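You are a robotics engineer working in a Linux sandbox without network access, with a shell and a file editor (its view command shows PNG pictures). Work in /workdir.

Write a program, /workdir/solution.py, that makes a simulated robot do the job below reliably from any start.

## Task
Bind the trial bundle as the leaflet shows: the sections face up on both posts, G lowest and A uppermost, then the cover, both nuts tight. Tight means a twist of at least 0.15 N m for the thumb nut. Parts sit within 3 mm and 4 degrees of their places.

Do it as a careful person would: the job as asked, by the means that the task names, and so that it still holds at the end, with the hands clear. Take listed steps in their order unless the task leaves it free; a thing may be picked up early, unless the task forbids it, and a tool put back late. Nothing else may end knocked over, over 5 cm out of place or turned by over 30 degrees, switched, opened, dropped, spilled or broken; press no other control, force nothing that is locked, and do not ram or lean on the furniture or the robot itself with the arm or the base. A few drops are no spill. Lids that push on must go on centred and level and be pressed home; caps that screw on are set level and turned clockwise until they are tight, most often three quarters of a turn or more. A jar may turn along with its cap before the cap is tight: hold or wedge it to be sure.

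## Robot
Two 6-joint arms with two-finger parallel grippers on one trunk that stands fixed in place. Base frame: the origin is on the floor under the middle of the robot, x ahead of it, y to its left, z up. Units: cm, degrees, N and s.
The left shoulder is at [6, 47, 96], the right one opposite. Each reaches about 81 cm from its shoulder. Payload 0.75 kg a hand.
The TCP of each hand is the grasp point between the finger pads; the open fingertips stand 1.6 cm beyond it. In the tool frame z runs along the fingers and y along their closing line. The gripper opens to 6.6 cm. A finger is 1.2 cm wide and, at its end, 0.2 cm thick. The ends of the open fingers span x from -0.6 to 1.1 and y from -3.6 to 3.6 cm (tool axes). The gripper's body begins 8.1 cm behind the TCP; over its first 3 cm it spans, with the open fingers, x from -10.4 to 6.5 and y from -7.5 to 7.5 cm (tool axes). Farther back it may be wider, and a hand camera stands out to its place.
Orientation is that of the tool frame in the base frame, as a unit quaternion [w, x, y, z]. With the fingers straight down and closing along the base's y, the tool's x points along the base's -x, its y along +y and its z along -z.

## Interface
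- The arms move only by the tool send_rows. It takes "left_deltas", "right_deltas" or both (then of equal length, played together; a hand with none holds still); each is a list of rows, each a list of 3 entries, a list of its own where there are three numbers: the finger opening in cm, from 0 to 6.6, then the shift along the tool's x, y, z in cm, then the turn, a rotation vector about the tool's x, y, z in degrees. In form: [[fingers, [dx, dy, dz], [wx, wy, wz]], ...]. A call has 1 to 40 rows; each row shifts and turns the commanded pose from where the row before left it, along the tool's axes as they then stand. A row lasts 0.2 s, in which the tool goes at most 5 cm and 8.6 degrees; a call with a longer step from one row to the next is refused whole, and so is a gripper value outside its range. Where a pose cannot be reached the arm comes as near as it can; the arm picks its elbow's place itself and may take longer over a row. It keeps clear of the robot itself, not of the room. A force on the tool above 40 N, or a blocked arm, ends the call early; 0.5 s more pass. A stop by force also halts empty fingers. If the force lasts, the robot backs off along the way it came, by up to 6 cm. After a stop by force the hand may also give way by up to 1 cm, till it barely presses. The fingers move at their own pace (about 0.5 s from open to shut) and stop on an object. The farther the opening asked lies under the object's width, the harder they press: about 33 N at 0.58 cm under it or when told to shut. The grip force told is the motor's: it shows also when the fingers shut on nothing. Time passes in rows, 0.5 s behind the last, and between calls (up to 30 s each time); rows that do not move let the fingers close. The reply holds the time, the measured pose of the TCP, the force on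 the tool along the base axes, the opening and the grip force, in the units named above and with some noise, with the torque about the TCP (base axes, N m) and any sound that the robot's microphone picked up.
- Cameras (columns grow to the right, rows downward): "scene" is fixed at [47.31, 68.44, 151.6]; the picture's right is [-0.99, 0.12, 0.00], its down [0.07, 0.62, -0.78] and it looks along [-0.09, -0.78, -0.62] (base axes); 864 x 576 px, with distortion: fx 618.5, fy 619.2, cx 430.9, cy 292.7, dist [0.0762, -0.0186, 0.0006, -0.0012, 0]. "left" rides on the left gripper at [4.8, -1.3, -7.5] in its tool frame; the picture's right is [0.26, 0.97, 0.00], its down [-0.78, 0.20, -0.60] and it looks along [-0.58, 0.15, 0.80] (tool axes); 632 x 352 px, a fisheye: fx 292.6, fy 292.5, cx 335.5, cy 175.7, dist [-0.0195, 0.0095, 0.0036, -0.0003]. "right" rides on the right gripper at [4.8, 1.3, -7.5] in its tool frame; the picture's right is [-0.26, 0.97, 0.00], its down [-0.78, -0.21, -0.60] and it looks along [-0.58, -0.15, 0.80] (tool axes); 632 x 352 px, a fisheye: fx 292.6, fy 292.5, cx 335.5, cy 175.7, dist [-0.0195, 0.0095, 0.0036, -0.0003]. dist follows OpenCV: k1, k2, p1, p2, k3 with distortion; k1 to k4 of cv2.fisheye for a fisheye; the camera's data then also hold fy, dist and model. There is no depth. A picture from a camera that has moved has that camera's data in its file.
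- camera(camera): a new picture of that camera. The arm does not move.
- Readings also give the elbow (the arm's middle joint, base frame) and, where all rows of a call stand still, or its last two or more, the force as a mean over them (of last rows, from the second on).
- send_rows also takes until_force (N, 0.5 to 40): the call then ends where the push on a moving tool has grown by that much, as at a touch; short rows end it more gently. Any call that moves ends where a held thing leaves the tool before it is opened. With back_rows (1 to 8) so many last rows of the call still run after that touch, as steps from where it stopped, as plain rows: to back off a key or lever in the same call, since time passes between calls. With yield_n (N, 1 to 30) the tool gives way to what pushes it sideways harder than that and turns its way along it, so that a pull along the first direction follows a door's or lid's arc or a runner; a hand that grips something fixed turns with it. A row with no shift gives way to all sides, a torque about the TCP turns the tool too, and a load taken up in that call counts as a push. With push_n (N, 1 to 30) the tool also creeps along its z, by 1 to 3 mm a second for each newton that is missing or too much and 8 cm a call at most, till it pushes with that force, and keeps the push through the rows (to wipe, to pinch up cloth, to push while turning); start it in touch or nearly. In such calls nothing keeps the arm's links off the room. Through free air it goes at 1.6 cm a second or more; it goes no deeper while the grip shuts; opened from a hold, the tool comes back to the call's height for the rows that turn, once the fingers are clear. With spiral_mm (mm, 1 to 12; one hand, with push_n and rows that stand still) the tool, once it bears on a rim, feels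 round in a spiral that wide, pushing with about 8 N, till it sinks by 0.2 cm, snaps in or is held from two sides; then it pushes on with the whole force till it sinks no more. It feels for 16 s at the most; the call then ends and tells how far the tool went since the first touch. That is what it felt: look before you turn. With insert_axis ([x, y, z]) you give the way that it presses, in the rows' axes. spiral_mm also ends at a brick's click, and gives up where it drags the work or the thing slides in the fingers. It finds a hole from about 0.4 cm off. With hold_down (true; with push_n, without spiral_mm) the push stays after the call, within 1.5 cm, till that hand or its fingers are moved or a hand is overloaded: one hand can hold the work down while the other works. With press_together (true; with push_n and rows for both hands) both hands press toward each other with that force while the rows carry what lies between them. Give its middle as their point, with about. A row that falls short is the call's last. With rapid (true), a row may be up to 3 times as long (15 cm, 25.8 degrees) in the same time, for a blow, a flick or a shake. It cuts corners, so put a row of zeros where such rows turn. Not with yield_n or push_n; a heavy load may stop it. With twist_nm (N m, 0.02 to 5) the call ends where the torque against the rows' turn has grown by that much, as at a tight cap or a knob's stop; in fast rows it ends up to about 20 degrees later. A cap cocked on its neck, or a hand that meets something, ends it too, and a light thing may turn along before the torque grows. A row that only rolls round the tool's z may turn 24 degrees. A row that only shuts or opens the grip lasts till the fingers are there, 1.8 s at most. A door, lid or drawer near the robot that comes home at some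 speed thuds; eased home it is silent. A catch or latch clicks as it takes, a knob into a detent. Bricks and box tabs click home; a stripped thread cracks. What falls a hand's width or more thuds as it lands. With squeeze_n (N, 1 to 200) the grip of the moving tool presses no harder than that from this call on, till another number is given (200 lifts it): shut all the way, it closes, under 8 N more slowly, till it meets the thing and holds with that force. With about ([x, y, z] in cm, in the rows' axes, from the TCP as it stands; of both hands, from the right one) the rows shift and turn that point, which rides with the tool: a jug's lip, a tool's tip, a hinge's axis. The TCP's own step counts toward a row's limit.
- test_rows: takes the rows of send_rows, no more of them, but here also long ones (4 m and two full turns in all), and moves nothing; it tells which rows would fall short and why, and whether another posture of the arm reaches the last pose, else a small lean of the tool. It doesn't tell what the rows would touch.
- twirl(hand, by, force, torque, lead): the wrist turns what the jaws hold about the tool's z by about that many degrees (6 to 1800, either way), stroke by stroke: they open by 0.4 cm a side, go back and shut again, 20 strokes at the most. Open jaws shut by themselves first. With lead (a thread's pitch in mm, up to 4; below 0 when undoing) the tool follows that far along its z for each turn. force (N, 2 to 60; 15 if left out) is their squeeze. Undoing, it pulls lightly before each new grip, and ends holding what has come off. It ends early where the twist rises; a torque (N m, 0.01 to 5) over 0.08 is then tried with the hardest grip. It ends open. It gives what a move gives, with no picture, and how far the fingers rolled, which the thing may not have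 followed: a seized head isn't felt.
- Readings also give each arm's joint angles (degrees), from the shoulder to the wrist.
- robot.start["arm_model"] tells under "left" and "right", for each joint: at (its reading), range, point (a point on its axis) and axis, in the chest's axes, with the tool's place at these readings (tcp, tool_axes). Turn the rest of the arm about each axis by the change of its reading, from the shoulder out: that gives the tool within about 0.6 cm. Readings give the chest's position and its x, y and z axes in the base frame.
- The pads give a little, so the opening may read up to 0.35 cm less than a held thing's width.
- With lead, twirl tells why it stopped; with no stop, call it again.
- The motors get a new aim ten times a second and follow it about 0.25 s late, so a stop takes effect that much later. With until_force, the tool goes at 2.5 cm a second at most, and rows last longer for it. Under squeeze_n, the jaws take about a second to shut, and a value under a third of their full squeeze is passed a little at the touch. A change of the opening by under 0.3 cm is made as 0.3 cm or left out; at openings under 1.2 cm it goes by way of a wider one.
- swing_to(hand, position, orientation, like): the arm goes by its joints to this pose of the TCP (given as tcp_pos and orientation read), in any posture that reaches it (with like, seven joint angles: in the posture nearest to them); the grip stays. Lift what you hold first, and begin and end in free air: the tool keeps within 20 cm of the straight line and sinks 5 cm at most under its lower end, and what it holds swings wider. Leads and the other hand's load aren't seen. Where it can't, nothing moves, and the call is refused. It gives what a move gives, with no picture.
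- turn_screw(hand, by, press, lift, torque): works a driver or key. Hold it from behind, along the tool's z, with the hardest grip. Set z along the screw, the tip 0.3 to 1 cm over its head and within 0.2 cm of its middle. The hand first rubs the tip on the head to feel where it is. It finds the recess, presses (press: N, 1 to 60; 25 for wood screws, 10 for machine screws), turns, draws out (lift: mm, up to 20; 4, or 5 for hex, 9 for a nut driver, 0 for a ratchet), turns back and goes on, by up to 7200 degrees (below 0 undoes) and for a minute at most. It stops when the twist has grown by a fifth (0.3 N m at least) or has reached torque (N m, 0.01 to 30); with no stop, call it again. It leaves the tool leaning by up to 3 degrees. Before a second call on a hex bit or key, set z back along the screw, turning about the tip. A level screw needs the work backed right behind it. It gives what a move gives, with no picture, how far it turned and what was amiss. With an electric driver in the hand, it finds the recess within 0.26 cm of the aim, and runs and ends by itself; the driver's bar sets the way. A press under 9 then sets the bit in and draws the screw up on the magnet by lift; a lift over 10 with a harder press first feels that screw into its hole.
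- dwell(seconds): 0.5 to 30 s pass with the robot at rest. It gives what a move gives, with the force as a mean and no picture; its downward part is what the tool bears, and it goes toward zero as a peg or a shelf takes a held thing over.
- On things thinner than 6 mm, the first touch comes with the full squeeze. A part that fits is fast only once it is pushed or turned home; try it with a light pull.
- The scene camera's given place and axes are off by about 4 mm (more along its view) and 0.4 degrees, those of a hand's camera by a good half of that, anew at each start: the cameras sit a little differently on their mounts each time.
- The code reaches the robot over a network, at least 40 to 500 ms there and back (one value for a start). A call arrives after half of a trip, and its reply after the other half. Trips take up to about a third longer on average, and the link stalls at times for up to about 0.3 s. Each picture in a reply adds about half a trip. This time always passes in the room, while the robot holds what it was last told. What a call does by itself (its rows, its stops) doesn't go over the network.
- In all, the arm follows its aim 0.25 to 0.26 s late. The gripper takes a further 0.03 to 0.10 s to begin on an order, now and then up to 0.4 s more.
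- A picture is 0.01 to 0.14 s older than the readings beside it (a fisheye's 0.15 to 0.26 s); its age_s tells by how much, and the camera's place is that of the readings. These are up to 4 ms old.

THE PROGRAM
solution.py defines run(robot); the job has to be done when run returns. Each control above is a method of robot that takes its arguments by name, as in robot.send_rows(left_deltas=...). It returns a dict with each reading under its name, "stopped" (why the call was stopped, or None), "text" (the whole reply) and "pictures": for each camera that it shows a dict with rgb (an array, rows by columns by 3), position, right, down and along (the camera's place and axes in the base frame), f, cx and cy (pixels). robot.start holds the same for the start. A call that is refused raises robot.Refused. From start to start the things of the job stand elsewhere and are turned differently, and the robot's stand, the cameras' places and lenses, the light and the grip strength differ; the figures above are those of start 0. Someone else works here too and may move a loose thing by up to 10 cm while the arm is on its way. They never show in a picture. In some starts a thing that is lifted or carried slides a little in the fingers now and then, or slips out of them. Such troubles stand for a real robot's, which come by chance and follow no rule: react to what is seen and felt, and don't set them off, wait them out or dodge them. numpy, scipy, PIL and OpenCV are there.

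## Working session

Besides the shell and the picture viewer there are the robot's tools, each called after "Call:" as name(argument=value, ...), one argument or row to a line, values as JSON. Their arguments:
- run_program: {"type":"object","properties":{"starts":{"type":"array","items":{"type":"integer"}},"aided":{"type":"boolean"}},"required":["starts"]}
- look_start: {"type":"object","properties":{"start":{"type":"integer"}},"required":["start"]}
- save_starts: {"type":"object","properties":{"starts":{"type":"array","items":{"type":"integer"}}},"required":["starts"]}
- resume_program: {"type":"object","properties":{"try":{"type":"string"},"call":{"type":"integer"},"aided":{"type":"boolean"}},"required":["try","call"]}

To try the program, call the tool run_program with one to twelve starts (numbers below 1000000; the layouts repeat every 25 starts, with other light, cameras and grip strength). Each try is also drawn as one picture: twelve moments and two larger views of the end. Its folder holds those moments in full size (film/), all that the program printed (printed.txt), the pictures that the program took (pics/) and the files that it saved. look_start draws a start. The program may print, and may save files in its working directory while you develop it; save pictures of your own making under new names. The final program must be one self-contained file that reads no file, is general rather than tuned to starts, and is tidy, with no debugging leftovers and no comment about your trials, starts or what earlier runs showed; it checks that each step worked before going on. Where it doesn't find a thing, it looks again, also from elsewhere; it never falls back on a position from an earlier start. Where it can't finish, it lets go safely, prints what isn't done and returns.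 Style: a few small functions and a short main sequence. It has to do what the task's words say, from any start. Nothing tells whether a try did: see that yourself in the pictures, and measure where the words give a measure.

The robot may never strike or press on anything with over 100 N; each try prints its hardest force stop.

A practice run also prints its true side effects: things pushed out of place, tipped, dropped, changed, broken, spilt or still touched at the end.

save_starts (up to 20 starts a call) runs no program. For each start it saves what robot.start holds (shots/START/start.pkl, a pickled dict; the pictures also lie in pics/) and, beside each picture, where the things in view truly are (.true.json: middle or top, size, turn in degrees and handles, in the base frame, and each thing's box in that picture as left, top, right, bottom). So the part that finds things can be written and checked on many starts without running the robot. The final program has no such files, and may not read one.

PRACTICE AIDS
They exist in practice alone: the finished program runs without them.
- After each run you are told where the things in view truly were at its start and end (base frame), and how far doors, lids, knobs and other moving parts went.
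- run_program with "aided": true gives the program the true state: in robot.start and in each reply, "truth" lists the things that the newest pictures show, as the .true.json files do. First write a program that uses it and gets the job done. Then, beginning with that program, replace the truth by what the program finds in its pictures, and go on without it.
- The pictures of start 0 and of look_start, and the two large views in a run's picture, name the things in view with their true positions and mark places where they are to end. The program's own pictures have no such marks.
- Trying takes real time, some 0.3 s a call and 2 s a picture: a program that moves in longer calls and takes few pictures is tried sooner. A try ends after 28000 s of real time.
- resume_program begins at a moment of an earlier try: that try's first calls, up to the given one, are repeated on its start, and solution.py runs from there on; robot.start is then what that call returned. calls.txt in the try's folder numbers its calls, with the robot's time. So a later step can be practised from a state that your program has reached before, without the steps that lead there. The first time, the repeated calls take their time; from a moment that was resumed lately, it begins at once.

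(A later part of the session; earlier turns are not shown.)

```bash
cd /workdir && cat src/50_room.py src/60_survey.py
```

```text
# ---------------------------------------------------------------- the room and the ways through it

PARKED = np.array([0, -35, 95, 0, 100, 0.])
UPRIGHT = pose(np.array([-Z, -X, Y]).T)  # a plate standing on its hole edge and facing along y


class Sorter(Body):
    """Four slots in a row along y, which is also the way that the plates face."""

    def __init__(self, frame, plates):
        super().__init__([box((-8, 8), (-10, 10), (0, 5))], frame)
        self.slots = dict(zip(plates, (np.arange(4) - 1.5) * 5.5))
        self.move(np.eye(4))

    def move(self, motion):
        self.pose = motion @ self.pose
        for plate, y in self.slots.items():
            plate.pose = self.pose @ shift(0, y + plate.thickness / 2, 1.4 + plate.back) @ UPRIGHT

    def hull(self):
        ys = list(self.slots.values())
        return Body(self.solids + [box((-11, 11), (min(ys) - .7, max(ys) + .7), (0, 17.7))] if ys else self.solids, self.pose)


class Room:
    """What is known of the things, and the two arms among them."""

    def __init__(self, robot):
        self.robot, self.left, self.right = robot, Arm(robot, "left"), Arm(robot, "right")
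        self.jig, self.posts = wooden_jig(), Round(POSTS, .25, 0, POST_TOP - .17)
        self.plates, self.stack = [Plate(*entry) for entry in STACK], [Plate("back board", "purple", .2, None, False)]
        self.sorters, self.bound = [], []
        self.table = Body([box((10, 120), (-120, 120), (0, TABLE))])
        self.stand = Body([box((-40, 18), (-90, 90), (78, 83.3))])
        self.unseen = [Body([box((20, 120), (-120, 120), (0, 92))])]

    def put_jig(self, frame):
        self.jig.pose = self.posts.pose = self.stack[0].pose = frame

    @property
    def height(self):
        return sum(plate.thickness for plate in self.stack[1:])

    def other(self, arm):
        return self.left if arm is self.right else self.right

    def surroundings(self, arm):
        """What an arm keeps clear of even while it works: the furniture, the leaflet behind the jig, the other arm."""
        leaflet = Solid(np.r_[grid((4.5, 36), (-32, 32), [-6]), grid((17, 36), (-32, 32), [21])])
        other = self.other(arm)
        return [self.table, self.stand, Body([leaflet], self.jig.pose), *other.bodies(), *filter(None, [other.held])]

    def bundle(self):
        """The jig on its runners, with all that lies on it."""
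        pile = np.r_[grid((-13.9, 1.6), (-10.9, 10.9), (-1, self.height)), grid([-15.1], (-10.5, -7.5), [0]),
                     grid([-15.1], (7.5, 10.5), [max(0, self.height - .2)])]
        return Body([box((-12, 1), (-9.7, 9.7), (-6.2, -1.5)), box((-14.4, 2.4), (-11.7, 11.7), (-1.5, .7)), Solid(pile),
                     box((-.3, .3), (-4.3, 4.3), (0, POST_TOP))], self.jig.pose)

    def obstacles(self, arm):
        sorters = [sorter.hull() for sorter in self.sorters]
        return [*self.surroundings(arm), self.bundle(), *sorters, *self.bound, *self.unseen]

    def screens(self, arm=None):
        """All that may hide something from that arm's camera."""
        bodies = [self.jig, *self.stack[-1:], *self.sorters, *(plate for sorter in self.sorters for plate in sorter.slots)]
        for each in self.left, self.right:
            bodies += [*filter(None, [each.held]), *(each.bodies() if each is not arm else [])]
        return bodies


def gaps(arm, joints, obstacles, width=None):
    """For each posture, how far the arm and its load stay from each obstacle."""
    hand = [solid.points for solid in LINKS[2] + [Solid(finger) for finger in arm.fingers(width or arm.width)]]
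    load = [place(arm.in_hand, solid.points) for solid in arm.held.solids] if arm.held else []
    parts = LINKS[0][0].points, LINKS[1][0].points, np.concatenate(hand + load)
    points = np.concatenate([place(*pair) for pair in zip(arm.links(np.reshape(joints, (-1, 6))), parts)], axis=1)
    return distances(points, obstacles)


def distances(points, obstacles):
    """From each set of points to each obstacle."""
    flat = np.r_[points.reshape(-1, 3).T, np.ones((1, points[..., 0].size))].astype(np.float32)
    return np.stack([np.min([(np.float32(solid.planes @ inv(body.pose)) @ flat).max(0).reshape(points.shape[:-1]).min(-1)
                             for solid in body.solids], axis=0) for body in obstacles], -1)


def route(arm, goal, obstacles, margin):
    """A short path of joints to the goal, searched among random postures. Only near its ends may the margin shrink."""
    ends, random = np.array([arm.joints, goal]), np.random.default_rng(int(9 * margin))
    at_ends = gaps(arm, ends, obstacles)

    def clear(joints):
        away = abs(joints[:, None] - ends).max(-1)[..., None]
        return (gaps(arm, joints, obstacles) > np.minimum(margin, (at_ends - .3 + margin / 40 * away).min(1))).all(-1)

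    def passable(a, b):
        return clear(np.linspace(a, b, 3 + int(abs(b - a).max() / 2.5))).all()

    if passable(*ends):
        return ends[1:]
    nearby = shift(*(random.normal([-3, 0, 8], 6, (120, 1, 3)).T)).reshape(-1, 1, 4, 4) @ arm.links(ends)[2]
    anywhere = ends[0] + random.random((250, 1)) * (goal - ends[0]) + random.normal([0, -12, -5, 0, 0, 0], 20, (250, 6))
    nodes = np.r_[arm.solve(nearby).reshape(-1, 6), anywhere]
    nodes = nodes[np.isfinite(arm.strain(nodes))]
    nodes = np.r_[ends, nodes[clear(nodes)]]
    lengths, checked = 4 + norm((nodes[:, None] - nodes) * [1, 1, 1, .4, .5, .3], axis=-1) ** 1.1, set()
    for _ in range(600):
        before, path = dijkstra(lengths, indices=1, return_predecessors=True)[1], [0]
        while before[path[-1]] >= 0:
            path.append(before[path[-1]])
        if path[-1] != 1:
            break
        for pair in zip(path, path[1:]):
            if pair not in checked and not passable(*nodes[list(pair)]):
                lengths[pair] = lengths[pair[::-1]] = 0
                break
            checked.add(pair)
        else:
            return nodes[path[1:]]
    if margin > 1:
        return route(arm, goal, obstacles, margin / 2)
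    raise Unfinished(f"the {arm.hand} arm finds no free way")


def travel(room, arm, goal):
    if not arm.follow(route(arm, goal, room.obstacles(arm), 3), .7 if arm.held else 1.):
        raise Unfinished(f"the {arm.hand} arm was stopped on its way: {arm.reply['stopped']}")


def park(room, arm):
    if abs(arm.joints - PARKED).max() > 10:
        travel(room, arm, PARKED)


def viewpoint(room, arm, bodies, nearest, shun=(), obstacles=(), margin=4., screens=(), steep=-1.):
    """The posture from which the arm's camera tells most about these bodies, away from those to be shunned."""
    random, count = np.random.default_rng(len(shun)), 30000
    centre = np.mean([place(body.pose, solid.points).mean(0) for body in bodies for solid in body.solids[:2]], axis=0)
    along = unit(random.normal(-.8 * Z, 1, (count, 3)))
    right = unit(np.cross(along, random.normal(size=(count, 3))))
    ranges = np.linspace(nearest, nearest + 24, count)[:, None]
    cameras = pose(np.stack([right, np.cross(along, right), along], -1), centre - along * ranges)
    cameras = cameras @ turn(x=random.uniform(-16, -4, count))
    joints = arm.solve(cameras @ inv(arm.mount))
    keep, blocking = [], [*room.obstacles(arm), *obstacles]
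    for part in np.array_split(np.flatnonzero((arm.strain(joints) < 1.1) & (-along[:, 2] > steep)), 12):
        if len(part) and len(keep) < 150:
            keep.extend(part[gaps(arm, joints[part], blocking).min(-1) > margin][:50])
    if not keep:
        raise Unfinished(f"the {arm.hand} camera can't be brought into view")
    view, screens, worth = arm.view(room.robot.start), [*bodies, *screens], []
    for view.pose, posture in zip(cameras[keep], joints[keep]):
        rows = [leverage(view, *view.marks(body, screens)[::2], body.pose) for body in bodies]
        told = np.mean([np.linalg.slogdet(part.T @ part + np.eye(6))[1] for part in rows])
        near = sum(np.exp(-norm(posture - other) / 40) for other in shun)
        worth.append(told - 12 * near - 2 * arm.strain(posture) - norm(posture - arm.joints) / 100)
    return joints[keep[np.argmax(worth)]]


# ---------------------------------------------------------------- finding the things

def find_jig(room):
    """Find the jig in the fixed camera's picture; the arms' cameras are then calibrated on it."""
    view = View(room.robot.camera(camera="scene")["pictures"]["scene"])
    shown = [room.jig, *room.stack]
    room.put_jig(shift(50, 0, BOARD))
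    motions = about(room.jig.pose, spread(22, .8), spread(40, .8), [0], [0], [0], spread(12, 4))
    room.put_jig(search(view, shown, motions, width=.6)[0] @ room.jig.pose)
    met = fit(view, shown, {body: within((1, 1, .001), (.001, .001, 3)) for body in shown}, room.screens())
    room.put_jig(room.jig.pose)
    return matched(met, 60)


def register(room, view, limit, others=()):
    """Find a hand camera's true pose from the jig in its picture, up to so many degrees from where it is believed."""
    top = room.stack[-1]
    motions = about(view.pose, [0], [0], [-1, 0, 1], *[spread(limit, .7)] * 2, spread(.8 * limit, 2))
    view.pose = inv(search(view, [room.jig, top], motions, others)[0]) @ view.pose
    free = {view: within(1.5, 3), top: within((.05, .05, .02), .2)}
    return matched(fit(view, [room.jig, top, room.posts], free, others, (12, 12, 8, 8, 6, 6, 4, 3, 2)), 80)


def calibrate(room, arm, views):
    """Learn the errors of an arm's readings from pictures of the jig, taken in unlike postures."""
    tried = []
    while len(arm.sightings) < views:
        if len(tried) > views + 3:
            raise Unfinished(f"the {arm.hand} camera doesn't find the jig")
        tried.append(viewpoint(room, arm, [room.jig], 26, tried, margin=3 if arm.sightings else 6))
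        travel(room, arm, tried[-1])
        view = arm.look()
        if register(room, view, 4 if len(arm.sightings) > 1 else 10):
            arm.calibrate(view)


def spot_sorter(view, centre, plates):
    """The row of four of these plates, somewhere round a point, that matches the picture best."""
    along, across, best = spread(18, 1.5), spread(24, .5), (0,)
    shifts = shift(*grid(along, across).T)
    toward = view.pose[:3, 3] - centre
    for yaw in np.degrees(np.arctan2(-toward[0], toward[1])) + spread(75, 5):
        frame, scores = shift(*centre) @ turn(z=yaw), []
        neighbour = Body([box((-20, 20), (.1, .2), (0, 11))], frame)
        for plate in plates:
            plate.pose = frame @ shift(0, plate.thickness / 2, 1.4 + plate.back) @ UPRIGHT
            scores.append(contrast(view, plate, frame @ shifts @ inv(frame) @ plate.pose, [plate, neighbour], .8, 24))
        scores = np.reshape(scores, (len(plates), len(along), len(across)))
        rows = np.stack([scores[..., 11 * slot:len(across) - 33 + 11 * slot] for slot in range(4)])
        total = rows.max(1).clip(0).sum(0)
        i, j = np.unravel_index(total.argmax(), total.shape)
        if total[i, j] > best[0]:
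            best = total[i, j], frame @ shift(along[i], across[j] + 8.25), rows[..., i, j]
    return Sorter(best[1], [plates[k] for k in linear_sum_assignment(-best[2])[1]]) if best[0] else None


def fit_sorter(view, sorter, limit):
    """Bring a sorter and its plates to where the picture shows them, up to so many cm from where they were."""
    plates, believed = list(sorter.slots), view.pose
    for reach, step in [(limit, .15 + limit / 14), (.9, .3)] if limit > 1 else []:
        motions = about(sorter.pose, spread(reach, 2 * step), spread(reach, step), [0], [0], [0], spread(3 * reach, 5 * step))
        sorter.move(search(view, plates, motions, [sorter], step + .1)[0])
    for plate in plates:
        view.adapt(plate, [sorter, *plates])
    doubt = within(.4, .7, place(inv(view.pose), sorter.pose[:3, 3] + 12 * Z))
    met = fit(view, plates, {view: doubt}, [sorter])
    if matched(met, 30):
        sorter.move(believed @ inv(view.pose))
    return met


def facing(room, sorter):
    """The arm whose camera can be brought in front of a sorter, with the other one out of its way."""
    arm = room.left if sorter.pose[1, 1] > 0 else room.right
    park(room, room.other(arm))
    arm.grip(6.6)
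    return arm


def find_sorters(room):
    """Look on either side of the jig till every plate has been found in a sorter."""
    missing, tried = list(room.plates), []
    for x, y in (-6, 27), (-6, -27), (-12, 32), (-12, -32), (4, 30), (4, -30), (-6, 42), (-6, -42):
        centre = place(room.jig.pose, [x, y, TABLE - BOARD])
        if not missing or any(norm(sorter.pose[:3, 3] - centre) < 25 for sorter in room.sorters):
            continue
        sorter, reach = Sorter(shift(*centre) @ turn(z=180 * (y > 0)), missing[:4]), 42
        arm = facing(room, sorter)
        for attempt in range(2):
            tried.append(viewpoint(room, arm, list(sorter.slots), reach, tried[-1:]))
            travel(room, arm, tried[-1])
            view = arm.look()
            sorter, reach = spot_sorter(view, sorter.pose[:3, 3], missing) or sorter, 34
            if all(matched(met, 25) for met in fit_sorter(view, sorter, 2)):
                room.sorters.append(sorter)
                missing = [plate for plate in missing if plate not in sorter.slots]
                break
    if missing:
        raise Unfinished("not found: " + ", ".join(plate.name for plate in missing))
    room.unseen = []


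def survey(room):
    for arm in room.left, room.right:
        arm.resume()
        arm.glide(shift(z=max(0, 108 - arm.tool[2, 3])) @ arm.tool, 1)
    room.put_jig(shift(50, -15, BOARD))
    for arm in room.right, room.left:
        park(room, arm)
    if not any(find_jig(room) for _ in range(3)):
        raise Unfinished("the jig is not in sight")
    calibrate(room, room.left, 3)
    park(room, room.left)
    calibrate(room, room.right, 3)
    find_sorters(room)
```

```bash
cd /workdir && cat src/70_plates.py
```

```text
# ---------------------------------------------------------------- the sections and the cover

FLAT = pose(np.array([Y, Z, X]).T)  # the tool on a plate: fingers toward the holes, pads on its faces
LET_GO = 2.  # the fingers open this much wider than a plate to leave it
APPROACH = shift(z=[[0], [-2], [-4.5]])
HOVER = shift(-6.5, 0, 4)  # over a standing plate and before its face, which the hand's camera then sees


def on_posts(room, plate, height):
    """A plate's pose with its holes on the posts' axes, so far over their tips. The holes' end dips as it goes down."""
    middle, pitch = shift(z=plate.thickness / 2), np.clip(4 - 4.5 * height, 3, 4 + 2.6 / plate.thickness)
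    return room.jig.pose @ shift(z=POST_TOP + height) @ middle @ turn(y=pitch) @ middle


def way_out(room, plate, tools):
    """For each grasp: two poses by which the opened fingers, as a ramp, let the tab edge down and leave it."""
    slope = tools[:, 1, 2] / tools[:, 0, 2]
    rim = shift(plate.front, tools[:, 1, 3] - slope * (tools[:, 0, 3] - plate.front), room.height + 2)
    ramp = turn(z=np.degrees(np.arctan(slope))) @ turn(y=40) @ shift(.3, 0, (plate.thickness + LET_GO) / 2)
    return room.jig.pose @ rim @ ramp @ FLAT @ turn(z=180 * (tools[:, 2, 1] < 0)) @ shift(z=[[0], [-6]])


def grasps(room, plate):
    """Poses of the tool on the plate's tab edge, and for each what it costs the right arm to lay the plate by it."""
    offset, slant, flip = (cases := grid(spread(9, 1.5), spread(60, 10), (0, 180)))[abs(cases @ [4, 1, 0]) <= 50].T
    tools = shift(plate.front + 1.3, offset, -plate.thickness / 2) @ turn(z=slant) @ FLAT @ turn(z=flip)
    poses = np.r_[[on_posts(room, plate, height) @ tools for height in (3, -1.2)], way_out(room, plate, tools)]
    joints = room.right.solve(poses)
    clear = gaps(room.right, joints, [room.table, room.stand, *(sorter.hull() for sorter in room.sorters)], 2.7)
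    clear = clear.min(-1).reshape(len(poses), -1).min(0)
    costs = 3 * room.right.strain(joints).max(0) + abs(offset) / 3 + abs(slant) / 40 + (2.5 - clear).clip(0)
    return tools, np.where(clear > .7, costs, np.inf)


def extractions(room, arm, plate, tools):
    """For each grasp: the plate's pose once that arm has drawn it out of its sorter, and what that costs."""
    slide, swing = grid(spread(15, 3), spread(30, 10)).T
    ends = plate.pose @ shift(-17.5 - 11 * abs(np.sin(np.radians(swing))), slide) @ turn(z=swing)
    costs = arm.strain(arm.solve(ends[:, None] @ tools)) + (abs(slide) / 10 + abs(swing) / 15)[:, None]
    joints = arm.solve(plate.pose @ np.array([[np.eye(4)], [shift(-5.5)], [HOVER]]) @ tools)
    others = [other for sorter in room.sorters for other in (sorter, *sorter.slots) if other is not plate]
    clear = gaps(arm, joints[0], [room.table, room.stand, *others], 3.4).min(-1) > .4
    return ends[costs.argmin(0)], np.where(clear, costs.min(0) + arm.strain(joints).max(0), np.inf)


def hands_apart(arm, tool, tools):
    """How far a hand at each of these poses, or on its way there, stays from one that holds at the given pose."""
    first = Body(LINKS[2] + [Solid(finger) for finger in arm.fingers(3)], tool)
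    second = np.concatenate([solid.points for solid in LINKS[2] + [Solid(finger) for finger in arm.fingers(4)]])
    return distances(place(tools @ APPROACH, second), [first])[..., 0].min(0)


def plan_pick(room, plate):
    """Which arm takes the plate out, by which grasp and to where. The right one lays it, after a handover if need be."""
    tools, laying = grasps(room, plate)
    ends, costs = extractions(room, room.right, plate, tools)
    if np.min(costs + laying) < np.min(laying) + 3:
        best = np.argmin(costs + laying)
        return room.right, tools[best], ends[best]
    ends, costs = extractions(room, room.left, plate, tools)
    for i in np.flatnonzero(np.isfinite(costs)):
        apart = hands_apart(room.left, tools[i], tools[np.isfinite(laying)]) > 2
        costs[i] += abs(tools[i, 1, 3]) / 6 + laying[np.isfinite(laying)][apart].min(initial=np.inf)
    if np.isinf(costs.min()):
        raise Unfinished(f"no arm can bring {plate.name} to the posts")
    return room.left, tools[costs.argmin()], ends[costs.argmin()]


def refind(room, sorter):
    """Look at a sorter from the front, wherever it has gone."""
    tried, arm = [], facing(room, sorter)
    for _ in range(3):
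        tried.append(viewpoint(room, arm, list(sorter.slots), 42, tried, margin=8))
        travel(room, arm, tried[-1])
        if matched(fit_sorter(arm.look(), sorter, 11), 50):
            return
    raise Unfinished("a sorter is no longer in sight")


def clasp(arm, plate):
    """Shut the fingers on a plate; tell whether they hold one of its thickness."""
    arm.grip(0)
    if -.25 < arm.width - plate.thickness < .15 and arm.width > .03:
        arm.held, arm.in_hand = plate, inv(arm.tool) @ plate.pose
    return arm.held is plate


def take_out(room, plate):
    """Draw a plate out of its sorter; give the arm that holds it."""
    sorter = next(sorter for sorter in room.sorters if plate in sorter.slots)
    for attempt in range(4):
        arm, tool, end = plan_pick(room, plate)
        end, before = inv(plate.pose) @ end, plate.pose
        park(room, room.other(arm))
        arm.grip(6.6)
        travel(room, arm, arm.solve(plate.pose @ HOVER @ tool))
        met = fit_sorter(arm.look(), sorter, 1)
        print("hover", plate.name, arm.hand, met.ravel(), twist(inv(before) @ plate.pose))
        if matched(met, 30) or (attempt and met[:, 1].sum() < 60):
            arm.grip(3.4)
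            arm.glide(plate.pose @ shift(-5.5) @ tool)
            arm.settle(plate.pose @ tool, .25, (plate.pose @ tool)[:3, 2])
            if clasp(arm, plate):
                break
            arm.grip(3.4)
            arm.glide(shift(z=6) @ arm.tool)
        refind(room, sorter)
    else:
        raise Unfinished(f"{plate.name} can't be taken")
    del sorter.slots[plate]
    start = plate.pose
    arm.glide(start @ shift(-5.5) @ tool, .35)
    arm.glide(start @ end @ tool, .5)
    return arm


def see_held(view, arm, others, limit):
    """Find in a picture how a plate lies between the pads, up to so many cm from what is believed."""
    plate, tool = arm.held, arm.tool
    pads = place(inv(arm.in_hand), .5 * Z)
    plate.pose = tool @ arm.in_hand @ shift(z=pads[2] + plate.thickness / 2)
    view.adapt(plate, others)
    if limit > 1:
        motions = about(plate.pose @ shift(*pads), *[spread(limit, .5)] * 2, [0], [0], spread(8, 4), spread(5 * limit, 2.5))
        plate.pose = search(view, [plate], motions, others)[0] @ plate.pose
    met = fit(view, [plate], {plate: within((1, 1, .12), (2, 4, 4), pads)}, others)
    print("held", plate.name, met[0], twist(inv(tool @ arm.in_hand) @ plate.pose))
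    if matched(met, 50):
        arm.in_hand = inv(tool) @ plate.pose
    plate.pose = tool @ arm.in_hand
    return matched(met, 50)


def taking_grasps(room, plate):
    """The few best grasps that the left hand leaves free for the right one, and their costs."""
    tools, costs = grasps(room, plate)
    costs[hands_apart(room.left, inv(room.left.in_hand), tools) < 1.3] = np.inf
    best = np.argsort(costs)[:8]
    return tools[best], costs[best]


def meeting(room, plate):
    """A posture of the left arm that offers its plate where the right one can take it."""
    left, right, random = room.left, room.right, np.random.default_rng(0)
    tools, costs = taking_grasps(room, plate)
    x, y, z, yaw, swing, lean = random.uniform([22, -22, 104, -180, -50, -20], [48, 22, 120, 180, 50, 20], (8000, 6)).T
    poses = shift(x, y, z) @ turn(z=yaw) @ UPRIGHT @ turn(z=swing) @ turn(y=lean) @ shift(-plate.front)
    giving, which = left.solve(poses @ inv(left.in_hand)), random.integers(4, size=len(poses))
    taking = right.solve(poses @ tools[which] @ APPROACH)
    costs = (costs[which] + 2 * left.strain(giving) + right.strain(taking).sum(0) + abs(lean) / 60
             + norm(giving - left.joints, axis=1) / 200 + abs(taking[0, :, 3]) / 300)
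    for i in np.argsort(costs)[:min(200, np.isfinite(costs).sum())]:
        giver = [Body(solids, frame) for solids, frame in zip(LINKS, left.links(giving[i]))]
        if gaps(left, giving[i], room.obstacles(left)).min() > 2 and gaps(right, taking[:, i], giver, 4).min() > 1.3:
            return giving[i]
    raise Unfinished(f"no place to hand {plate.name} over")


def hand_over(room, plate):
    left, right, tried = room.left, room.right, []
    travel(room, left, meeting(room, plate))
    right.grip(6.6)
    for _ in range(3):
        tried.append(viewpoint(room, right, [plate], 24, tried, screens=left.bodies()))
        travel(room, right, tried[-1])
        if see_held(right.look(), left, left.bodies(), 3):
            break
    else:
        raise Unfinished(f"{plate.name} is not in the left hand")
    tools, costs = taking_grasps(room, plate)
    joints = right.solve(plate.pose @ tools @ APPROACH)
    clear = gaps(right, joints, left.bodies(), 4).reshape(len(joints), len(tools), -1).min((0, 2)) > .8
    costs = np.where(clear, costs + 2 * right.strain(joints).max(0), np.inf)
    if np.isinf(costs.min()):
        raise Unfinished(f"the right hand can't get at {plate.name}")
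    tool = plate.pose @ tools[costs.argmin()]
    right.grip(4)
    travel(room, right, joints[-1, costs.argmin()])
    right.settle(tool, .2, tool[:3, 2])
    if not clasp(right, plate):
        raise Unfinished(f"the right hand missed {plate.name}")
    left.held = None
    left.grip(3)
    left.glide(left.tool @ shift(z=-7))
    left.grip(6.6)
    park(room, left)


def watch_posts(room, plate):
    """Bring the left camera to where it sees the jig and a plate over the posts; give its picture, registered."""
    left, right, tried = room.left, room.right, []
    ghost = copy(plate)
    ghost.pose = on_posts(room, plate, 1)
    hand = [Body(solids, frame) for solids, frame in zip(LINKS, right.links(right.solve(ghost.pose @ inv(right.in_hand))))]
    waiting = [*right.bodies(), plate]
    left.grip(6.6)
    for _ in range(3):
        tried.append(viewpoint(room, left, [ghost, room.posts, room.stack[-1]], 16, tried, [ghost, *hand], 4, hand + waiting, .6))
        travel(room, left, tried[-1])
        view = left.look()
        if register(room, view, 3, waiting):
            left.calibrate(view)
            return view
    raise Unfinished("the left camera doesn't find the jig")


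def look_again(arm, first):
    """A new picture from a camera that hasn't been moved since the first one was registered."""
    view = arm.look()
    view.pose = first.pose @ inv(arm.camera(first.read, arm.errors)) @ view.pose
    return view


def thread(room, plate):
    """Guide the plate's holes onto the posts by sight, lower it and leave it there."""
    arm = room.right
    travel(room, arm, arm.solve(shift(-4, -6) @ on_posts(room, plate, 16) @ inv(arm.in_hand)))
    first = watch_posts(room, plate)

    def holes(limit):
        if not see_held(look_again(room.left, first), arm, arm.bodies(), limit):
            raise Unfinished(f"{plate.name} is not in the right hand")
        found = place(inv(room.jig.pose) @ plate.pose, POSTS - plate.thickness * Z) - POSTS - POST_TOP * Z
        print("holes", found.ravel())
        return found

    def tool_at(height, x=0., y=0.):
        return shift(x, y) @ on_posts(room, plate, height) @ inv(arm.in_hand)

    travel(room, arm, arm.solve(tool_at(2, -1.5)))
    holes(3)
    for attempt in range(6):
        for _ in range(3):
            arm.settle(tool_at(.6), .08, point=arm.in_hand[:3, 3])
            if norm(holes(1)[:, :2], axis=1).max() < .14:
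                break
        sweep = min(.1 * attempt, .3)
        path = [tool_at(.3 - i / 20, sweep * np.cos(i * np.pi / 4), sweep * np.sin(i * np.pi / 4)) for i in range(17)]
        arm.follow(arm.solve(np.array([*path, tool_at(-1.2)])), .06)
        height = holes(1)[:, 2]
        if height.max() < -.55:
            break
        sight = first.pose[:3, 3] - place(room.jig.pose, POST_TOP * Z)
        first.pose = shift(*-sight * height.max().clip(-.2, .4) / sight[2]) @ first.pose
    else:
        raise Unfinished(f"{plate.name} doesn't go onto the posts")
    arm.held = None
    arm.grip(plate.thickness + LET_GO)
    for tool in way_out(room, plate, inv(arm.in_hand)[None])[:, 0]:
        arm.glide(tool, .4)
        look_again(room.left, first)
    plate.pose = rest = room.jig.pose @ shift(z=room.height + plate.thickness)
    met = fit(look_again(room.left, first), [plate], {plate: within((.3, .3, .5), 2)}, arm.bodies())
    print("lies", met[0], twist(inv(rest) @ plate.pose))
    room.stack.append(plate)


def lay(room, plate):
    if take_out(room, plate) is room.left:
        hand_over(room, plate)
    thread(room, plate)
```

```bash
cd /workdir && cat src/80_nuts.py; cat dev/rig.py dev/sol_main.py dev/dry.py dev/t3.py dev/build.sh; cat solution.py
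```

```text
# ---------------------------------------------------------------- the nuts

NUT_OPENING = 3.5
LOOKOUTS = [[(-20, -14), (-19, 0), (-20, 14)], [(-14, -16), (-6, -16), (1, -16)], [(-14, 16), (-6, 16), (1, 16)],
            [(-16, -8), (-16, 0), (-16, 8)], [(-28, -12), (-28, 0), (-28, 12)], [(-25, -25), (-10, -25)], [(-25, 25), (-10, 25)]]


def pinch(yaw, tilt, roll=0.):
    """The tool on a standing nut, turned about the nut's axis and leaning, with its tips just off the ground."""
    lean = np.radians(tilt)
    height = .35 + .55 * np.cos(lean) + .7 * abs(np.sin(lean)) + abs(roll) / 50
    return shift(z=height) @ turn(z=yaw) @ turn(x=roll) @ turn(y=180 + tilt) @ shift(z=-1.05)


def effort(arm, joints):
    """A cost for fine work, which a stretched arm does badly."""
    return arm.strain(joints) + ((52 - joints[..., 2]) / 14).clip(0) ** 2


def room_around(room, tools):
    """How far the right hand at these poses stays from all but the ground under its fingertips."""
    arm = room.right
    joints = arm.solve(tools).reshape(-1, 6)
    bundle, others = room.bundle(), [body for body in room.obstacles(arm) if body is not room.table and body.pose is not room.jig.pose]
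    hand = np.concatenate([solid.points for solid in LINKS[2] + [Solid(finger) for finger in arm.fingers(NUT_OPENING)]])
    upper = place(tools.reshape(-1, 4, 4), hand[hand[:, 2] < -2])
    return np.minimum(gaps(arm, joints, others, NUT_OPENING).min(-1), distances(upper, [room.table, bundle]).min(-1)).reshape(tools.shape[:-2])


def spot_nuts(room, view, level):
    """Nuts at the places where the picture shows small brass discs standing at that height."""
    xs, ys = np.arange(-38, 9, .25), spread(38, .25)
    points = place(room.jig.pose, grid(xs, ys, [level - BOARD + .8]))
    screens = [room.bundle(), *room.sorters, *room.surroundings(room.right), *room.bound]
    brass = sample(((view.tint[..., 1] - .15) / .3).clip(0, 1), view.project(points.reshape(len(xs), len(ys), 3)))
    brass *= view.sees(points, screens).reshape(brass.shape)
    radii = norm(grid(*[spread(2.5, .25)] * 2), axis=1).reshape(21, 21)
    disc, rim = radii < 1, (radii > 1.9) & (radii < 2.5)
    score = cv2.filter2D(brass, -1, disc / disc.sum() - 2 * rim / rim.sum())
    peaks = np.flatnonzero((score == cv2.dilate(score, np.ones((13, 13)))) & (score > .3))
    return [Nut(shift(x, y, level)) for x, y, _ in points[peaks[np.argsort(-score.flat[peaks])]]]


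def see_nut(room, view, nut, doubt, motions=(np.eye(4),)):
    """Fit a nut to a picture, starting after each of these motions; tell whether the best fit is good."""
    tries, screens = [Nut(motion @ nut.pose) for motion in motions], [room.bundle(), room.stand, *room.sorters]
    mets = [fit(view, [each], {each: doubt}, screens, (8, 6, 4, 3, 2, 2))[0] for each in tries]
    best = np.argmax([2 * found - shown - 1e-3 * i for i, (found, shown) in enumerate(mets)])
    print("nut", best, mets[best], tries[best].pose[:3, 3], tries[best].pose[:3, 2])
    if matched(mets[best], 18, .55):
        nut.pose = tries[best].pose
    return matched(mets[best], 18, .55)


def nuts_in(room, view):
    """The loose nuts that a picture shows on the table or on the cover."""
    spots = [nut for level in (TABLE, BOARD + room.height) for nut in spot_nuts(room, view, level)[:4]
             if (level == TABLE) == (distances(nut.pose[None, None, :3, 3], [room.bundle()])[0, 0] > .1)]
    return [nut for nut in spots if see_nut(room, view, nut, within((.6, .6, .15), .5))]


def find_nut(room):
    arm, tried = room.right, []
    arm.grip(6.6)
    for spots in LOOKOUTS * 2:
        ghosts = [Nut(room.jig.pose @ shift(x, y, TABLE - BOARD)) for x, y in spots]
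        tried.append(viewpoint(room, arm, ghosts, 24, tried, screens=[room.bundle(), room.stand, *room.sorters]))
        travel(room, arm, tried[-1])
        if nuts := nuts_in(room, arm.look()):
            return nuts[0]
    raise Unfinished("a nut is not found")


def placings(room, tools, frame):
    """For each way of holding a nut: the best turn at which to bring it to that frame, and what this costs."""
    frames = frame @ turn(z=np.arange(0, 360, 15))
    joints = room.right.solve(frames[:, None] @ tools)
    costs = effort(room.right, joints) + abs(joints[..., 5]) / 300
    return frames[costs.argmin(0)], costs.min(0)


def plan_pinch(room, nut, post):
    """The pose of the tool on a loose nut that leaves most room and, if it can, also suits the post."""
    random = np.random.default_rng(0)
    cases = random.uniform([0, -50, -20], [360, 50, 20], (1500, 3)) * np.c_[np.ones((1500, 2)), random.random(1500) ** 4]
    for scale in 6, 3, 1.5, 0:
        tools = pinch(*cases.T)
        poses = nut.pose @ tools @ APPROACH
        clear = room_around(room, poses).min(0)
        costs = (effort(room.right, room.right.solve(poses)).max(0) + 2 * (1.8 - clear).clip(0) ** 2 + abs(cases[:, 2]) / 8
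                 + abs(cases[:, 1]) / 60 + placings(room, tools, post)[1].clip(0, 1.5))
        best = np.argsort(costs)[:30]
        cases = np.r_[cases[best], cases[best].repeat(10, 0) + random.normal(0, scale, (300, 3))].clip([-99, -52, -22], [460, 52, 22])
    print("pinch", cases[0], clear[best[0]], costs[best[0]], room.right.solve(poses[0, best[0]]))
    if np.isinf(costs.min()) or clear[best[0]] < 0:
        raise Unfinished("the right hand can't get at a nut")
    return tools[best[0]]


def pick_nut(room, nut, post):
    """Take a nut up; tell whether it was still there and is now held."""
    arm, tool = room.right, plan_pinch(room, nut, post)
    travel(room, arm, arm.solve(nut.pose @ tool @ APPROACH[-1, 0]))
    arm.grip(NUT_OPENING)
    near = [seen for seen in nuts_in(room, arm.look()) if norm(seen.pose[:3, 3] - nut.pose[:3, 3]) < 1.5]
    if not near:
        return False
    nut.pose = shift(*near[0].pose[:3, 3])
    arm.settle(nut.pose @ tool, .2, (nut.pose @ tool)[:3, 2])
    arm.grip(0)
    print("grip", arm.width, twist(inv(nut.pose @ tool) @ arm.tool))
    if abs(arm.width - 2 * NUT_RADIUS) < .4:
        see_nut(room, arm.look(), nut, within((.3, .3, .15), 3))
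        arm.held, arm.in_hand = nut, inv(arm.tool) @ nut.pose
    arm.glide(shift(z=.5) @ arm.tool @ APPROACH[-1, 0], .4)
    return arm.held is nut


def see_held_nut(room, view):
    arm, doubt = room.right, within(.15, (6, 6, .1), .85 * Z)
    slips = about(arm.tool @ shift(z=1.05), (0, -.35, .35), [0], (0, -.35, .35), [0], (0, -12, 12, -24, 24), [0])
    if not see_nut(room, view, arm.held, doubt, slips):
        return False
    arm.in_hand = inv(arm.tool) @ arm.held.pose
    return True


def sight_post(room, view, post, others):
    """The pose of a post's tip as the right arm has to aim at it, from a picture of its own camera."""
    view, cover, posts, believed = copy(view), copy(room.stack[-1]), copy(room.posts), view.pose
    free = {view: within(.5, 1, place(inv(view.pose), post[:3, 3])), cover: within((.1, .1, .03), .3), posts: within((.1, .1, .01), .2)}
    met = fit(view, [cover, posts, room.jig], free, [*others, *room.bound], (14, 14, 10, 8, 6, 4, 3, 2))
    seen = shift(*place(believed @ inv(view.pose) @ posts.pose @ inv(room.posts.pose), post[:3, 3]))
    print("post", met.ravel(), seen[:3, 3] - post[:3, 3], twist(inv(believed) @ view.pose))
    return seen


def seat_nut(room, post):
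    """Put the held nut on a post by sight."""
    arm, nut = room.right, room.right.held
    frame = placings(room, inv(arm.in_hand)[None], post)[0][0]
    aside = unit((frame @ inv(arm.in_hand))[:3, 0] * [-1, -1, 0])
    travel(room, arm, arm.solve(shift(z=4) @ frame @ inv(arm.in_hand)))
    for attempt in range(6):
        arm.glide(shift(*(aside + Z)) @ frame @ inv(arm.in_hand))
        view = arm.look()
        see_held_nut(room, view)
        tip = sight_post(room, view, post, [nut])
        arm.settle(shift(z=.45) @ tip @ pose(frame[:3, :3]) @ inv(arm.in_hand), .07, point=arm.in_hand[:3, 3])
        arm.glide(shift(z=tip[2, 3] - .8 - nut.pose[2, 3]) @ arm.tool, .07)
        see_held_nut(room, arm.look())
        off = nut.pose[:3, 3] - tip[:3, 3]
        print("seat", off)
        if off[2] < -.4 and norm(off[:2]) < .35:
            break
        arm.glide(shift(z=2) @ arm.tool, .2)
    arm.held = None
    arm.grip(NUT_OPENING)
    arm.glide(shift(z=4) @ arm.tool)
    return nut


def plan_strokes(room, foot):
    """The lean of the tool, and its turns from first to last, of the longest clockwise stroke on a post."""
    arm, yaws, best = room.right, np.arange(720, 0, -5), (0,)
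    for tilt in np.arange(0, -45, -4):
        tools = foot @ pinch(yaws, tilt)
        joints = arm.solve(tools)
        good = (effort(arm, joints) < .5) & (room_around(room, tools) > 1.2)
        for run in np.split(np.arange(len(yaws)), np.flatnonzero(np.diff(good)) + 1):
            if good[run[0]] and min(len(run), 60) + tilt / 5 > best[0]:
                best = min(len(run), 60) + tilt / 5, tilt, yaws[run[:60]]
    if not best[0]:
        raise Unfinished("the right hand can't turn a nut on its post")
    print("strokes", best[1], best[2][[0, -1]])
    return best[1:]


def screw_down(room, nut, post):
    """Turn a nut clockwise, stroke by stroke, till it is tight."""
    arm, foot = room.right, shift(z=room.height - POST_TOP) @ post
    tilt, yaws = plan_strokes(room, foot)
    travel(room, arm, arm.solve(shift(z=4) @ foot @ pinch(yaws[0], tilt)))
    arm.glide(shift(z=2) @ foot @ pinch(yaws[0], tilt))
    view = arm.look()
    see_nut(room, view, nut, within(.4, .5))
    sight_post(room, view, post, [nut])
    foot = shift(*nut.pose[:2, 3], nut.pose[2, 3] - .45)
    tools, turned = foot @ pinch(yaws, tilt), 0
    while turned < 2600:
        arm.settle(tools[0], .25)
        arm.grip(0, 15)
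        if abs(arm.width - 2.2) > .3:
            raise Unfinished("no nut")
        went = arm.follow(arm.solve(tools[1:]), twist_nm=.25)
        reached = norm(twist(inv(arm.tool) @ tools)[:, 3:], axis=1).argmin()
        turned += yaws[0] - yaws[reached]
        r = arm.reply
        arm.look()
        print("stroke", turned, arm.tool[:3, 3] - tools[reached, :3, 3], arm.width, r["right_wrist_force"], r["right_torque"][2])
        if not went:
            return tools, reached
        arm.grip(NUT_OPENING)
        arm.follow(arm.solve(shift(z=1.5) @ tools[reached::-1]))
"""dev harness: checkpoints, timing, view log"""
from d2 import *
import time, os, traceback, gzip, copy as _copy
ROOM=[None]
class Spy:
    """counts calls so that checkpoints can be resumed"""
    def __init__(s,robot): s._r=robot; s.n=0; s.start=robot.start; s.Refused=robot.Refused; s.truth=robot.start.get('truth')
    def __getattr__(s,k):
        f=getattr(s._r,k)
        def g(**kw):
            s.n+=1; r=f(**kw)
            if r.get('truth'): s.truth=r['truth']
            if r.get('stopped'): print('  STOP',s.n,k,r['stopped'])
            with open('replies.txt','a') as o: o.write(f'#{s.n} {sys._getframe(1).f_code.co_name}<{sys._getframe(2).f_code.co_name}<{sys._getframe(3).f_code.co_name} {k} {({a:(len(b) if "deltas" in a else b) for a,b in kw.items()})}\n{r.get("text")}\n')
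            return r
        return g
def bare(room,f):
    r=room.robot; keep=[(a,a.reply) for a in(room.left,room.right)]
    room.robot=room.left.robot=room.right.robot=None
    for a,rep in keep: a.reply={k:v for k,v in rep.items() if k!='pictures'}
    try: f(r)
    finally: room.robot=room.left.robot=room.right.robot=r
def save(room,tag):
    bare(room,lambda r:pickle.dump((room,r.n,r.start),open(f'ck_{tag}.pkl','wb')))
    print(f'== {tag} at call {room.robot.n} cpu {time.process_time():.0f}')
def begin(robot):
    ROOM[0]=Room(Spy(robot)); return ROOM[0]
def load(robot,path):
    room,n,start=pickle.load(open('/workdir/'+path,'rb')); r=Spy(robot); r.n=n; r.start=start; room.robot=room.left.robot=room.right.robot=r; ROOM[0]=room
    room.stand=Room(r).stand; room.__dict__.setdefault('bound',[])
    return room
_look=core.Arm.look
def look(arm):
    v=_look(arm); room=ROOM[0]
    bare(room,lambda r:pickle.dump((room,arm.hand,v.lens,v.fingers,v.pose,v.read,r.truth),open(f'look{r.n:03d}.pkl','wb')))
    return v
core.Arm.look=look
def relook(path):
    room,hand,lens,fingers,p,read,truth=pickle.load(open('/workdir/'+path,'rb')); v=View(lens,fingers); v.pose,v.read=p,read
    return room,getattr(room,hand),v,truth
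_fit=core.fit
def logged(view,shown,free,others=(),*a):
    met=_fit(view,shown,free,others,*a); views=[view]
    if ROOM[0] and sys._getframe(1).f_code.co_name!='see_nut': cv2.imwrite(f'fit{ROOM[0].robot.n:03d}_{sys._getframe(1).f_code.co_name}.jpg',overlay(views[0],shown,others,scale=1.5 if views[0].fingers else 1),[cv2.IMWRITE_JPEG_QUALITY,88])
    return met
core.fit=logged
NAMES=dict(zip(['costs','exhibits','letters','reports','statements','orders','pleadings','front'],[e[0] for e in STACK]))
def true_of(name):
    T=ROOM[0].robot.truth if ROOM[0] else None
    for t in T or []:
        n=t['name'].split()[0]
        if NAMES.get(n,n)==name: return t
def true_holes(plate):
    t,b=true_of(plate.name),true_of('back')
    if not(t and b): return ''
    a=np.radians(t['yaw']+90); L=(6.2 if plate.name=='cover' else 6.9); k=np.radians(t['tilt'])
    d=np.array(t['centre'])+L*np.array([np.cos(a)*np.cos(k),np.sin(a),-np.sin(k)])-b['centre']-[6.2,0,2.7+plate.thickness/2]
    return f"true {d} yaw {t['yaw']+90:.0f} tilt {t['tilt']}"
QUIET=['settle']
def true_nuts():
    return ' '.join(f"T{t['centre'][:2]}{t['foot_top_z']} y{t['yaw']:.0f} t{t['tilt']}" for t in (ROOM[0].robot.truth if ROOM[0] else None) or [] if t['name'].startswith('thumb') and norm(np.array(t['centre'])-ROOM[0].right.tool[:3,3])<7)
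def _print(*a,**k):
    if a[0] in QUIET:
        with open('quiet.txt','a') as o: print(ROOM[0].robot.n,*a,file=o)
        return
    if a[0]=='held' and abs(a[3][:3]).max()<.5 and abs(a[3][3:]).max()<2.5 and a[2][0]>.7*a[2][1]: return
    if a[0] in('holes','lies'):
        p=[p for p in ROOM[0].plates if p not in ROOM[0].stack][0]; a=(*a,true_holes(p))
    if a[0] in('nut','over','down','seat','stroke'): a=(*a,true_nuts())
    print(ROOM[0].robot.n if ROOM[0] else '',*a)
core.print=_print
import sys; sys.path.insert(0,'/workdir/dev')
from rig import *
def run(robot):
    room=begin(robot)
    try:
        survey(room); save(room,'survey')
        for plate in room.plates[:3]:
            lay(room,plate); save(room,plate.name[-1])
    except Exception: traceback.print_exc(file=sys.stdout)
"""kinematic dry run with ideal perception: finds planning failures"""
import os; os.environ['OMP_NUM_THREADS']=os.environ['OPENBLAS_NUM_THREADS']='1'
from t3 import *
import traceback
LOG=[]
def follow(arm,path,pace=1.,free=True):
    path=np.atleast_2d(path); st=arm.strain(path)
    if not np.isfinite(st).all(): LOG.append(f'LIMIT {arm.hand} {sys._getframe(1).f_code.co_name}<{sys._getframe(2).f_code.co_name}:{sys._getframe(2).f_lineno} {path[np.argmax(st)].round()}')
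    full=np.vstack([arm.joints,path]); STAT[0]+=abs(np.diff(full,axis=0)).max(1).sum()
    if sys._getframe(1).f_code.co_name=='glide' and abs(np.diff(full,axis=0)).max()>12: LOG.append(f'JUMP {arm.hand} {sys._getframe(2).f_code.co_name}:{sys._getframe(2).f_lineno}')
    arm.told=arm.links(path[-1])[2]
    if arm.held: arm.held.pose=arm.tool@arm.in_hand
    return True
STAT=[0]
def grip(arm,o,squeeze=200): arm.opening=o; arm.width=o or .3
def clasp(arm,plate): arm.width=plate.thickness; arm.opening=0; arm.held,arm.in_hand=plate,inv(arm.tool)@plate.pose; return True
def look(arm):
    v=arm.view(arm.robot.start); v.pose=arm.tool@arm.mount; v.read=arm.joints; v.scatter=np.eye(6); return v
core.Arm.follow=follow; core.Arm.grip=grip; core.Arm.look=look; core.Arm.resume=lambda a:None; core.Arm.calibrate=lambda a,v:a.sightings.append(0)
core.clasp=clasp; core.register=lambda *a:True; core.see_held=lambda *a:True
core.fit=lambda view,shown,*a,**k:np.full((len(shown),2),99)
core.fit_sorter=lambda v,s,l:np.full((len(s.slots),2),99)
core.print=lambda *a,**k:None
_route=core.route
def route(arm,goal,obs,margin):
    if margin<3: LOG.append(f"margin {margin} "+"<".join(f.name for f in traceback.extract_stack()[::-1][2:6]))
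    return _route(arm,goal,obs,margin)
core.route=route
_w=core.watch_posts
def w(room,p):
    v=_w(room,p); e=place(inv(room.jig.pose),v.pose[:3,3])-5.25*Z
    if p.name[-1] in "GCr": LOG.append(f"{e.round()} {norm(e):.0f}")
    return v
core.watch_posts=w
def dry(s,what):
    room=setup(s); true=room.sorters; frames={x:x.pose for x in true}; jig=room.jig.pose; room.sorters=[]; room.unseen=Room(room.robot).unseen; nuts,room.nuts=room.nuts,[]
    for a in(room.left,room.right): a.take_in(room.robot.start)
    def fj(r): r.put_jig(jig); return True
    core.find_jig=fj
    def spot(v,c,pl):
        x=min(true,key=lambda x:norm(x.pose[:3,3]-c)); x.move(np.eye(4)); return x
    core.spot_sorter=spot
    LOG.clear(); STAT[0]=0; t=time.time(); at='survey'
    try:
        core.survey(room)
        for p in room.plates: at=p.name; core.lay(room,p)
    except Unfinished as e: LOG.append(f'!! {at}: {e} '+'<'.join(f.name for f in traceback.extract_tb(e.__traceback__)[::-1][:4]))
    print(s,f'{time.time()-t:.0f}s travel {STAT[0]:.0f}',*LOG,sep=' | ',flush=True)
if __name__=='__main__':
    for s in eval(sys.argv[1]): dry(s,0)
from d2 import *
from layouts import layout
import time
def setup(s):
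    r=Fake(s); room=Room(r); L=layout(s); room.put_jig(shift(L['jig'][0]+6.2,L['jig'][1],BOARD)); room.unseen=[]
    by={('V' if p.name=='cover' else p.name[-1]):p for p in room.plates}
    for ks in('EAGC','VDBF'):
        c=np.mean([L['plates'][k] for k in ks],0); room.sorters.append(Sorter(shift(c[0],c[1],74)@turn(z=L['plates'][ks[0]][2]),[by[k] for k in ks]))
    for n in L['nuts']:
        b=Round(np.zeros((1,3)),NUT_RADIUS,0,NUT_HEIGHT); b.pose=shift(*n,TABLE); room.nuts=getattr(room,"nuts",[])+[Nut(b.pose)]
    for a in(room.left,room.right): a.told=a.links(np.array([0,-35,95,0,100,0.]))[2]
    return room
def sa(plate,tool): return f"({tool[1,3]:.1f},{np.degrees(np.arctan2(tool[1,2],tool[0,2])):.0f}{'f' if tool[2,1]<0 else ''})"
if __name__=='__main__':
  for s in range(25):
    room=setup(s); out=[]; t=time.time()
    for p in room.plates:
        so=[x for x in room.sorters if p in x.slots][0]
        try:
            arm,tool,end=plan_pick(room,p); o=arm.hand[0]+sa(p,tool); del so.slots[p]
            if arm is room.left:
                arm.held=p; arm.in_hand=inv(tool); arm.told=end@tool; p.pose=end; q=meeting(room,p); tools,costs=taking_grasps(room,p); tool=tools[costs.argmin()]; o+=sa(p,tool); arm.held=None; arm.told=arm.links(np.array([0,-35,95,0,100,0.]))[2]
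        except Unfinished as e: o='!!'+str(e); so.slots.pop(p,0); room.left.held=None
        out.append(o); room.stack.append(p)
    print(s,round(time.time()-t),' '.join(out))
#!/bin/bash
cd /workdir && cat src/[0-9]*.py > dev/core.py
import sys; sys.path.insert(0,'/workdir/dev')
from rig import *
P=core.print
def run(robot):
    room=load(robot,'runs/023_start2/ck_tight.pkl'); arm=room.right; room.robot.n=574
    arm.take_in(robot.start); arm.opening=0; arm.aim=arm.told; arm.resume()
    try:
        yaws=np.arange(460,300,-5); tilt=-16
        foot=shift(*(arm.tool@inv(pinch(305,tilt)))[:3,3]); foot[2,3]+=.15; print(foot[:3,3])
        tools=foot@pinch(yaws,tilt); reached=len(tools)-1
        for T in .06,.1,.1,.14,.18,.18,.22,.26,.3,.35,.4:
            arm.grip(NUT_OPENING)
            arm.follow(arm.solve(shift(z=1.5) @ tools[reached::-1]))
            arm.settle(tools[0], .2); arm.grip(0); w=arm.width
            went=arm.follow(arm.solve(tools[1:]),.4,twist_nm=T); r=arm.reply
            reached = norm(twist(inv(arm.tool) @ tools)[:, 3:], axis=1).argmin()
            room.robot.camera(camera='right')
            P('stroke',T,yaws[0]-yaws[reached],arm.tool[:3,3]-tools[reached,:3,3],w,arm.width,r['right_torque'][2])
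            if arm.width<1.9: break
    except Exception: traceback.print_exc(file=sys.stdout)
```

```bash
cd /workdir && ls runs | tr '\n' ' '; echo; for d in runs/013* runs/014* runs/012* runs/011*; do echo $d $(ls -lt --time-style=full-iso $d/*.pkl 2>/dev/null | awk '{print $7}' | sed -n '1p;$p' | tr '\n' ' ') $(stat -c %y $d/printed.txt) $(tail -1 $d/calls.txt | cut -c1-60); done; grep -n -A1 "follow<run\|follow<screw" runs/024_start2/replies.txt | head -20 | cut -c1-400; sed -n 1,30p runs/024_start2/replies.txt | cut -c1-300
```

```text
002_start1 004_start4 005_start4 006_start4 007_start12 007_start2 007_start4 007_start8 008_start12 008_start2 008_start4 009_start12 009_start4 010_start12 011_start2 012_start2 012_start4 013_start2 013_start4 014_start2 014_start4 015_start2 016_start2 017_start2 018_start2 019_start2 020_start2 021_start2 022_start2 023_start2 024_start2 025_start2 
runs/013_start2 03:40:35.608784121 03:37:10.452284982 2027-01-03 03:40:35.668381963 +0000 137 197.6 s camera
runs/013_start4 03:39:01.434934802 03:37:11.026236152 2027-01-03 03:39:01.966237052 +0000 56 125.8 s camera
runs/014_start2 04:04:59.809075008 03:59:08.994264266 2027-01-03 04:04:59.809075008 +0000 188 331.1 s camera
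runs/014_start4 04:01:02.570589952 03:59:09.426920825 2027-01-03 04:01:03.760838123 +0000 55 130.7 s camera
runs/012_start2 03:13:46.019733244 03:12:26.375908338 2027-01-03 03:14:00.687119703 +0000 56 113.0 s send_rows
runs/012_start4 03:13:34.818026272 03:12:27.407115768 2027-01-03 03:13:36.523118684 +0000 37 92.3 s camera
runs/011_start2 03:07:52.312884803 03:07:52.312884803 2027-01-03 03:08:44.683106374 +0000 73 160.9 s camera
409:#467 send<follow<run send_rows {'right_deltas': 24, 'twist_nm': 0.12}
410-clock: 792.4
--
451:#469 send<follow<run send_rows {'right_deltas': 25}
452-clock: 799.0
--
535:#473 send<follow<run send_rows {'right_deltas': 24, 'twist_nm': 0.12}
536-clock: 807.6
--
577:#475 send<follow<run send_rows {'right_deltas': 25}
578-clock: 814.3
--
661:#479 send<follow<run send_rows {'right_deltas': 24, 'twist_nm': 0.12}
662-clock: 823.4
--
703:#481 send<follow<run send_rows {'right_deltas': 25}
704-clock: 830.0
--
787:#485 send<follow<run send_rows {'right_deltas': 24, 'twist_nm': 0.12}
788-clock: 838.6
#445 send<follow<travel send_rows {'right_deltas': 16}
clock: 761.6
left_tcp_pos: [26.76, 48.95, 120.42]
left_orientation: [0.191, 0.007, 0.98, 0.057]
left_wrist_force: [3.5, -0.5, 4.5]
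left_torque: [-0.05, -0.15, -0.11]
left_gripper_width: 6.58
left_grasp_force: 0.1
left_joint angles: [1.0, -35.8, 0.0, 95.8, -6.8, 97.9, -2.1]
left_elbow: [-6.71, 47.21, 123.8]
right_tcp_pos: [59.38, -24.48, 91.51]
right_orientation: [0.123, -0.185, 0.973, 0.065]
right_wrist_force: [-12.1, -3.8, -2.3]
right_torque: [-0.03, -0.19, -0.04]
right_gripper_width: 2.17
right_grasp_force: 21.9
right_joint angles: [21.3, 38.0, 0.0, 62.2, 5.2, 64.7, -2.0]
right_elbow: [27.59, -38.61, 116.0]
right joints allow a turn about the tool's z of: [170.0, -170.0]
chest position: [0.0, -0.01, 96.0]
chest axes: [[1.0, 0.0, 0.0], [0.0, 1.0, 0.0], [0.0, 0.0, 1.0]]
#446 send<follow<glide send_rows {'right_deltas': 2}
clock: 762.6
left_tcp_pos: [26.76, 48.95, 120.42]
left_orientation: [0.191, 0.007, 0.98, 0.057]
left_wrist_force: [4.3, -1.1, 5.5]
left_torque: [-0.03, -0.14, -0.03]
left_gripper_width: 6.58
left_grasp_force: 0.2
left_joint angles: [1.0, -35.8, 0.0, 95.8, -6.8, 97.9, -2.1]
```

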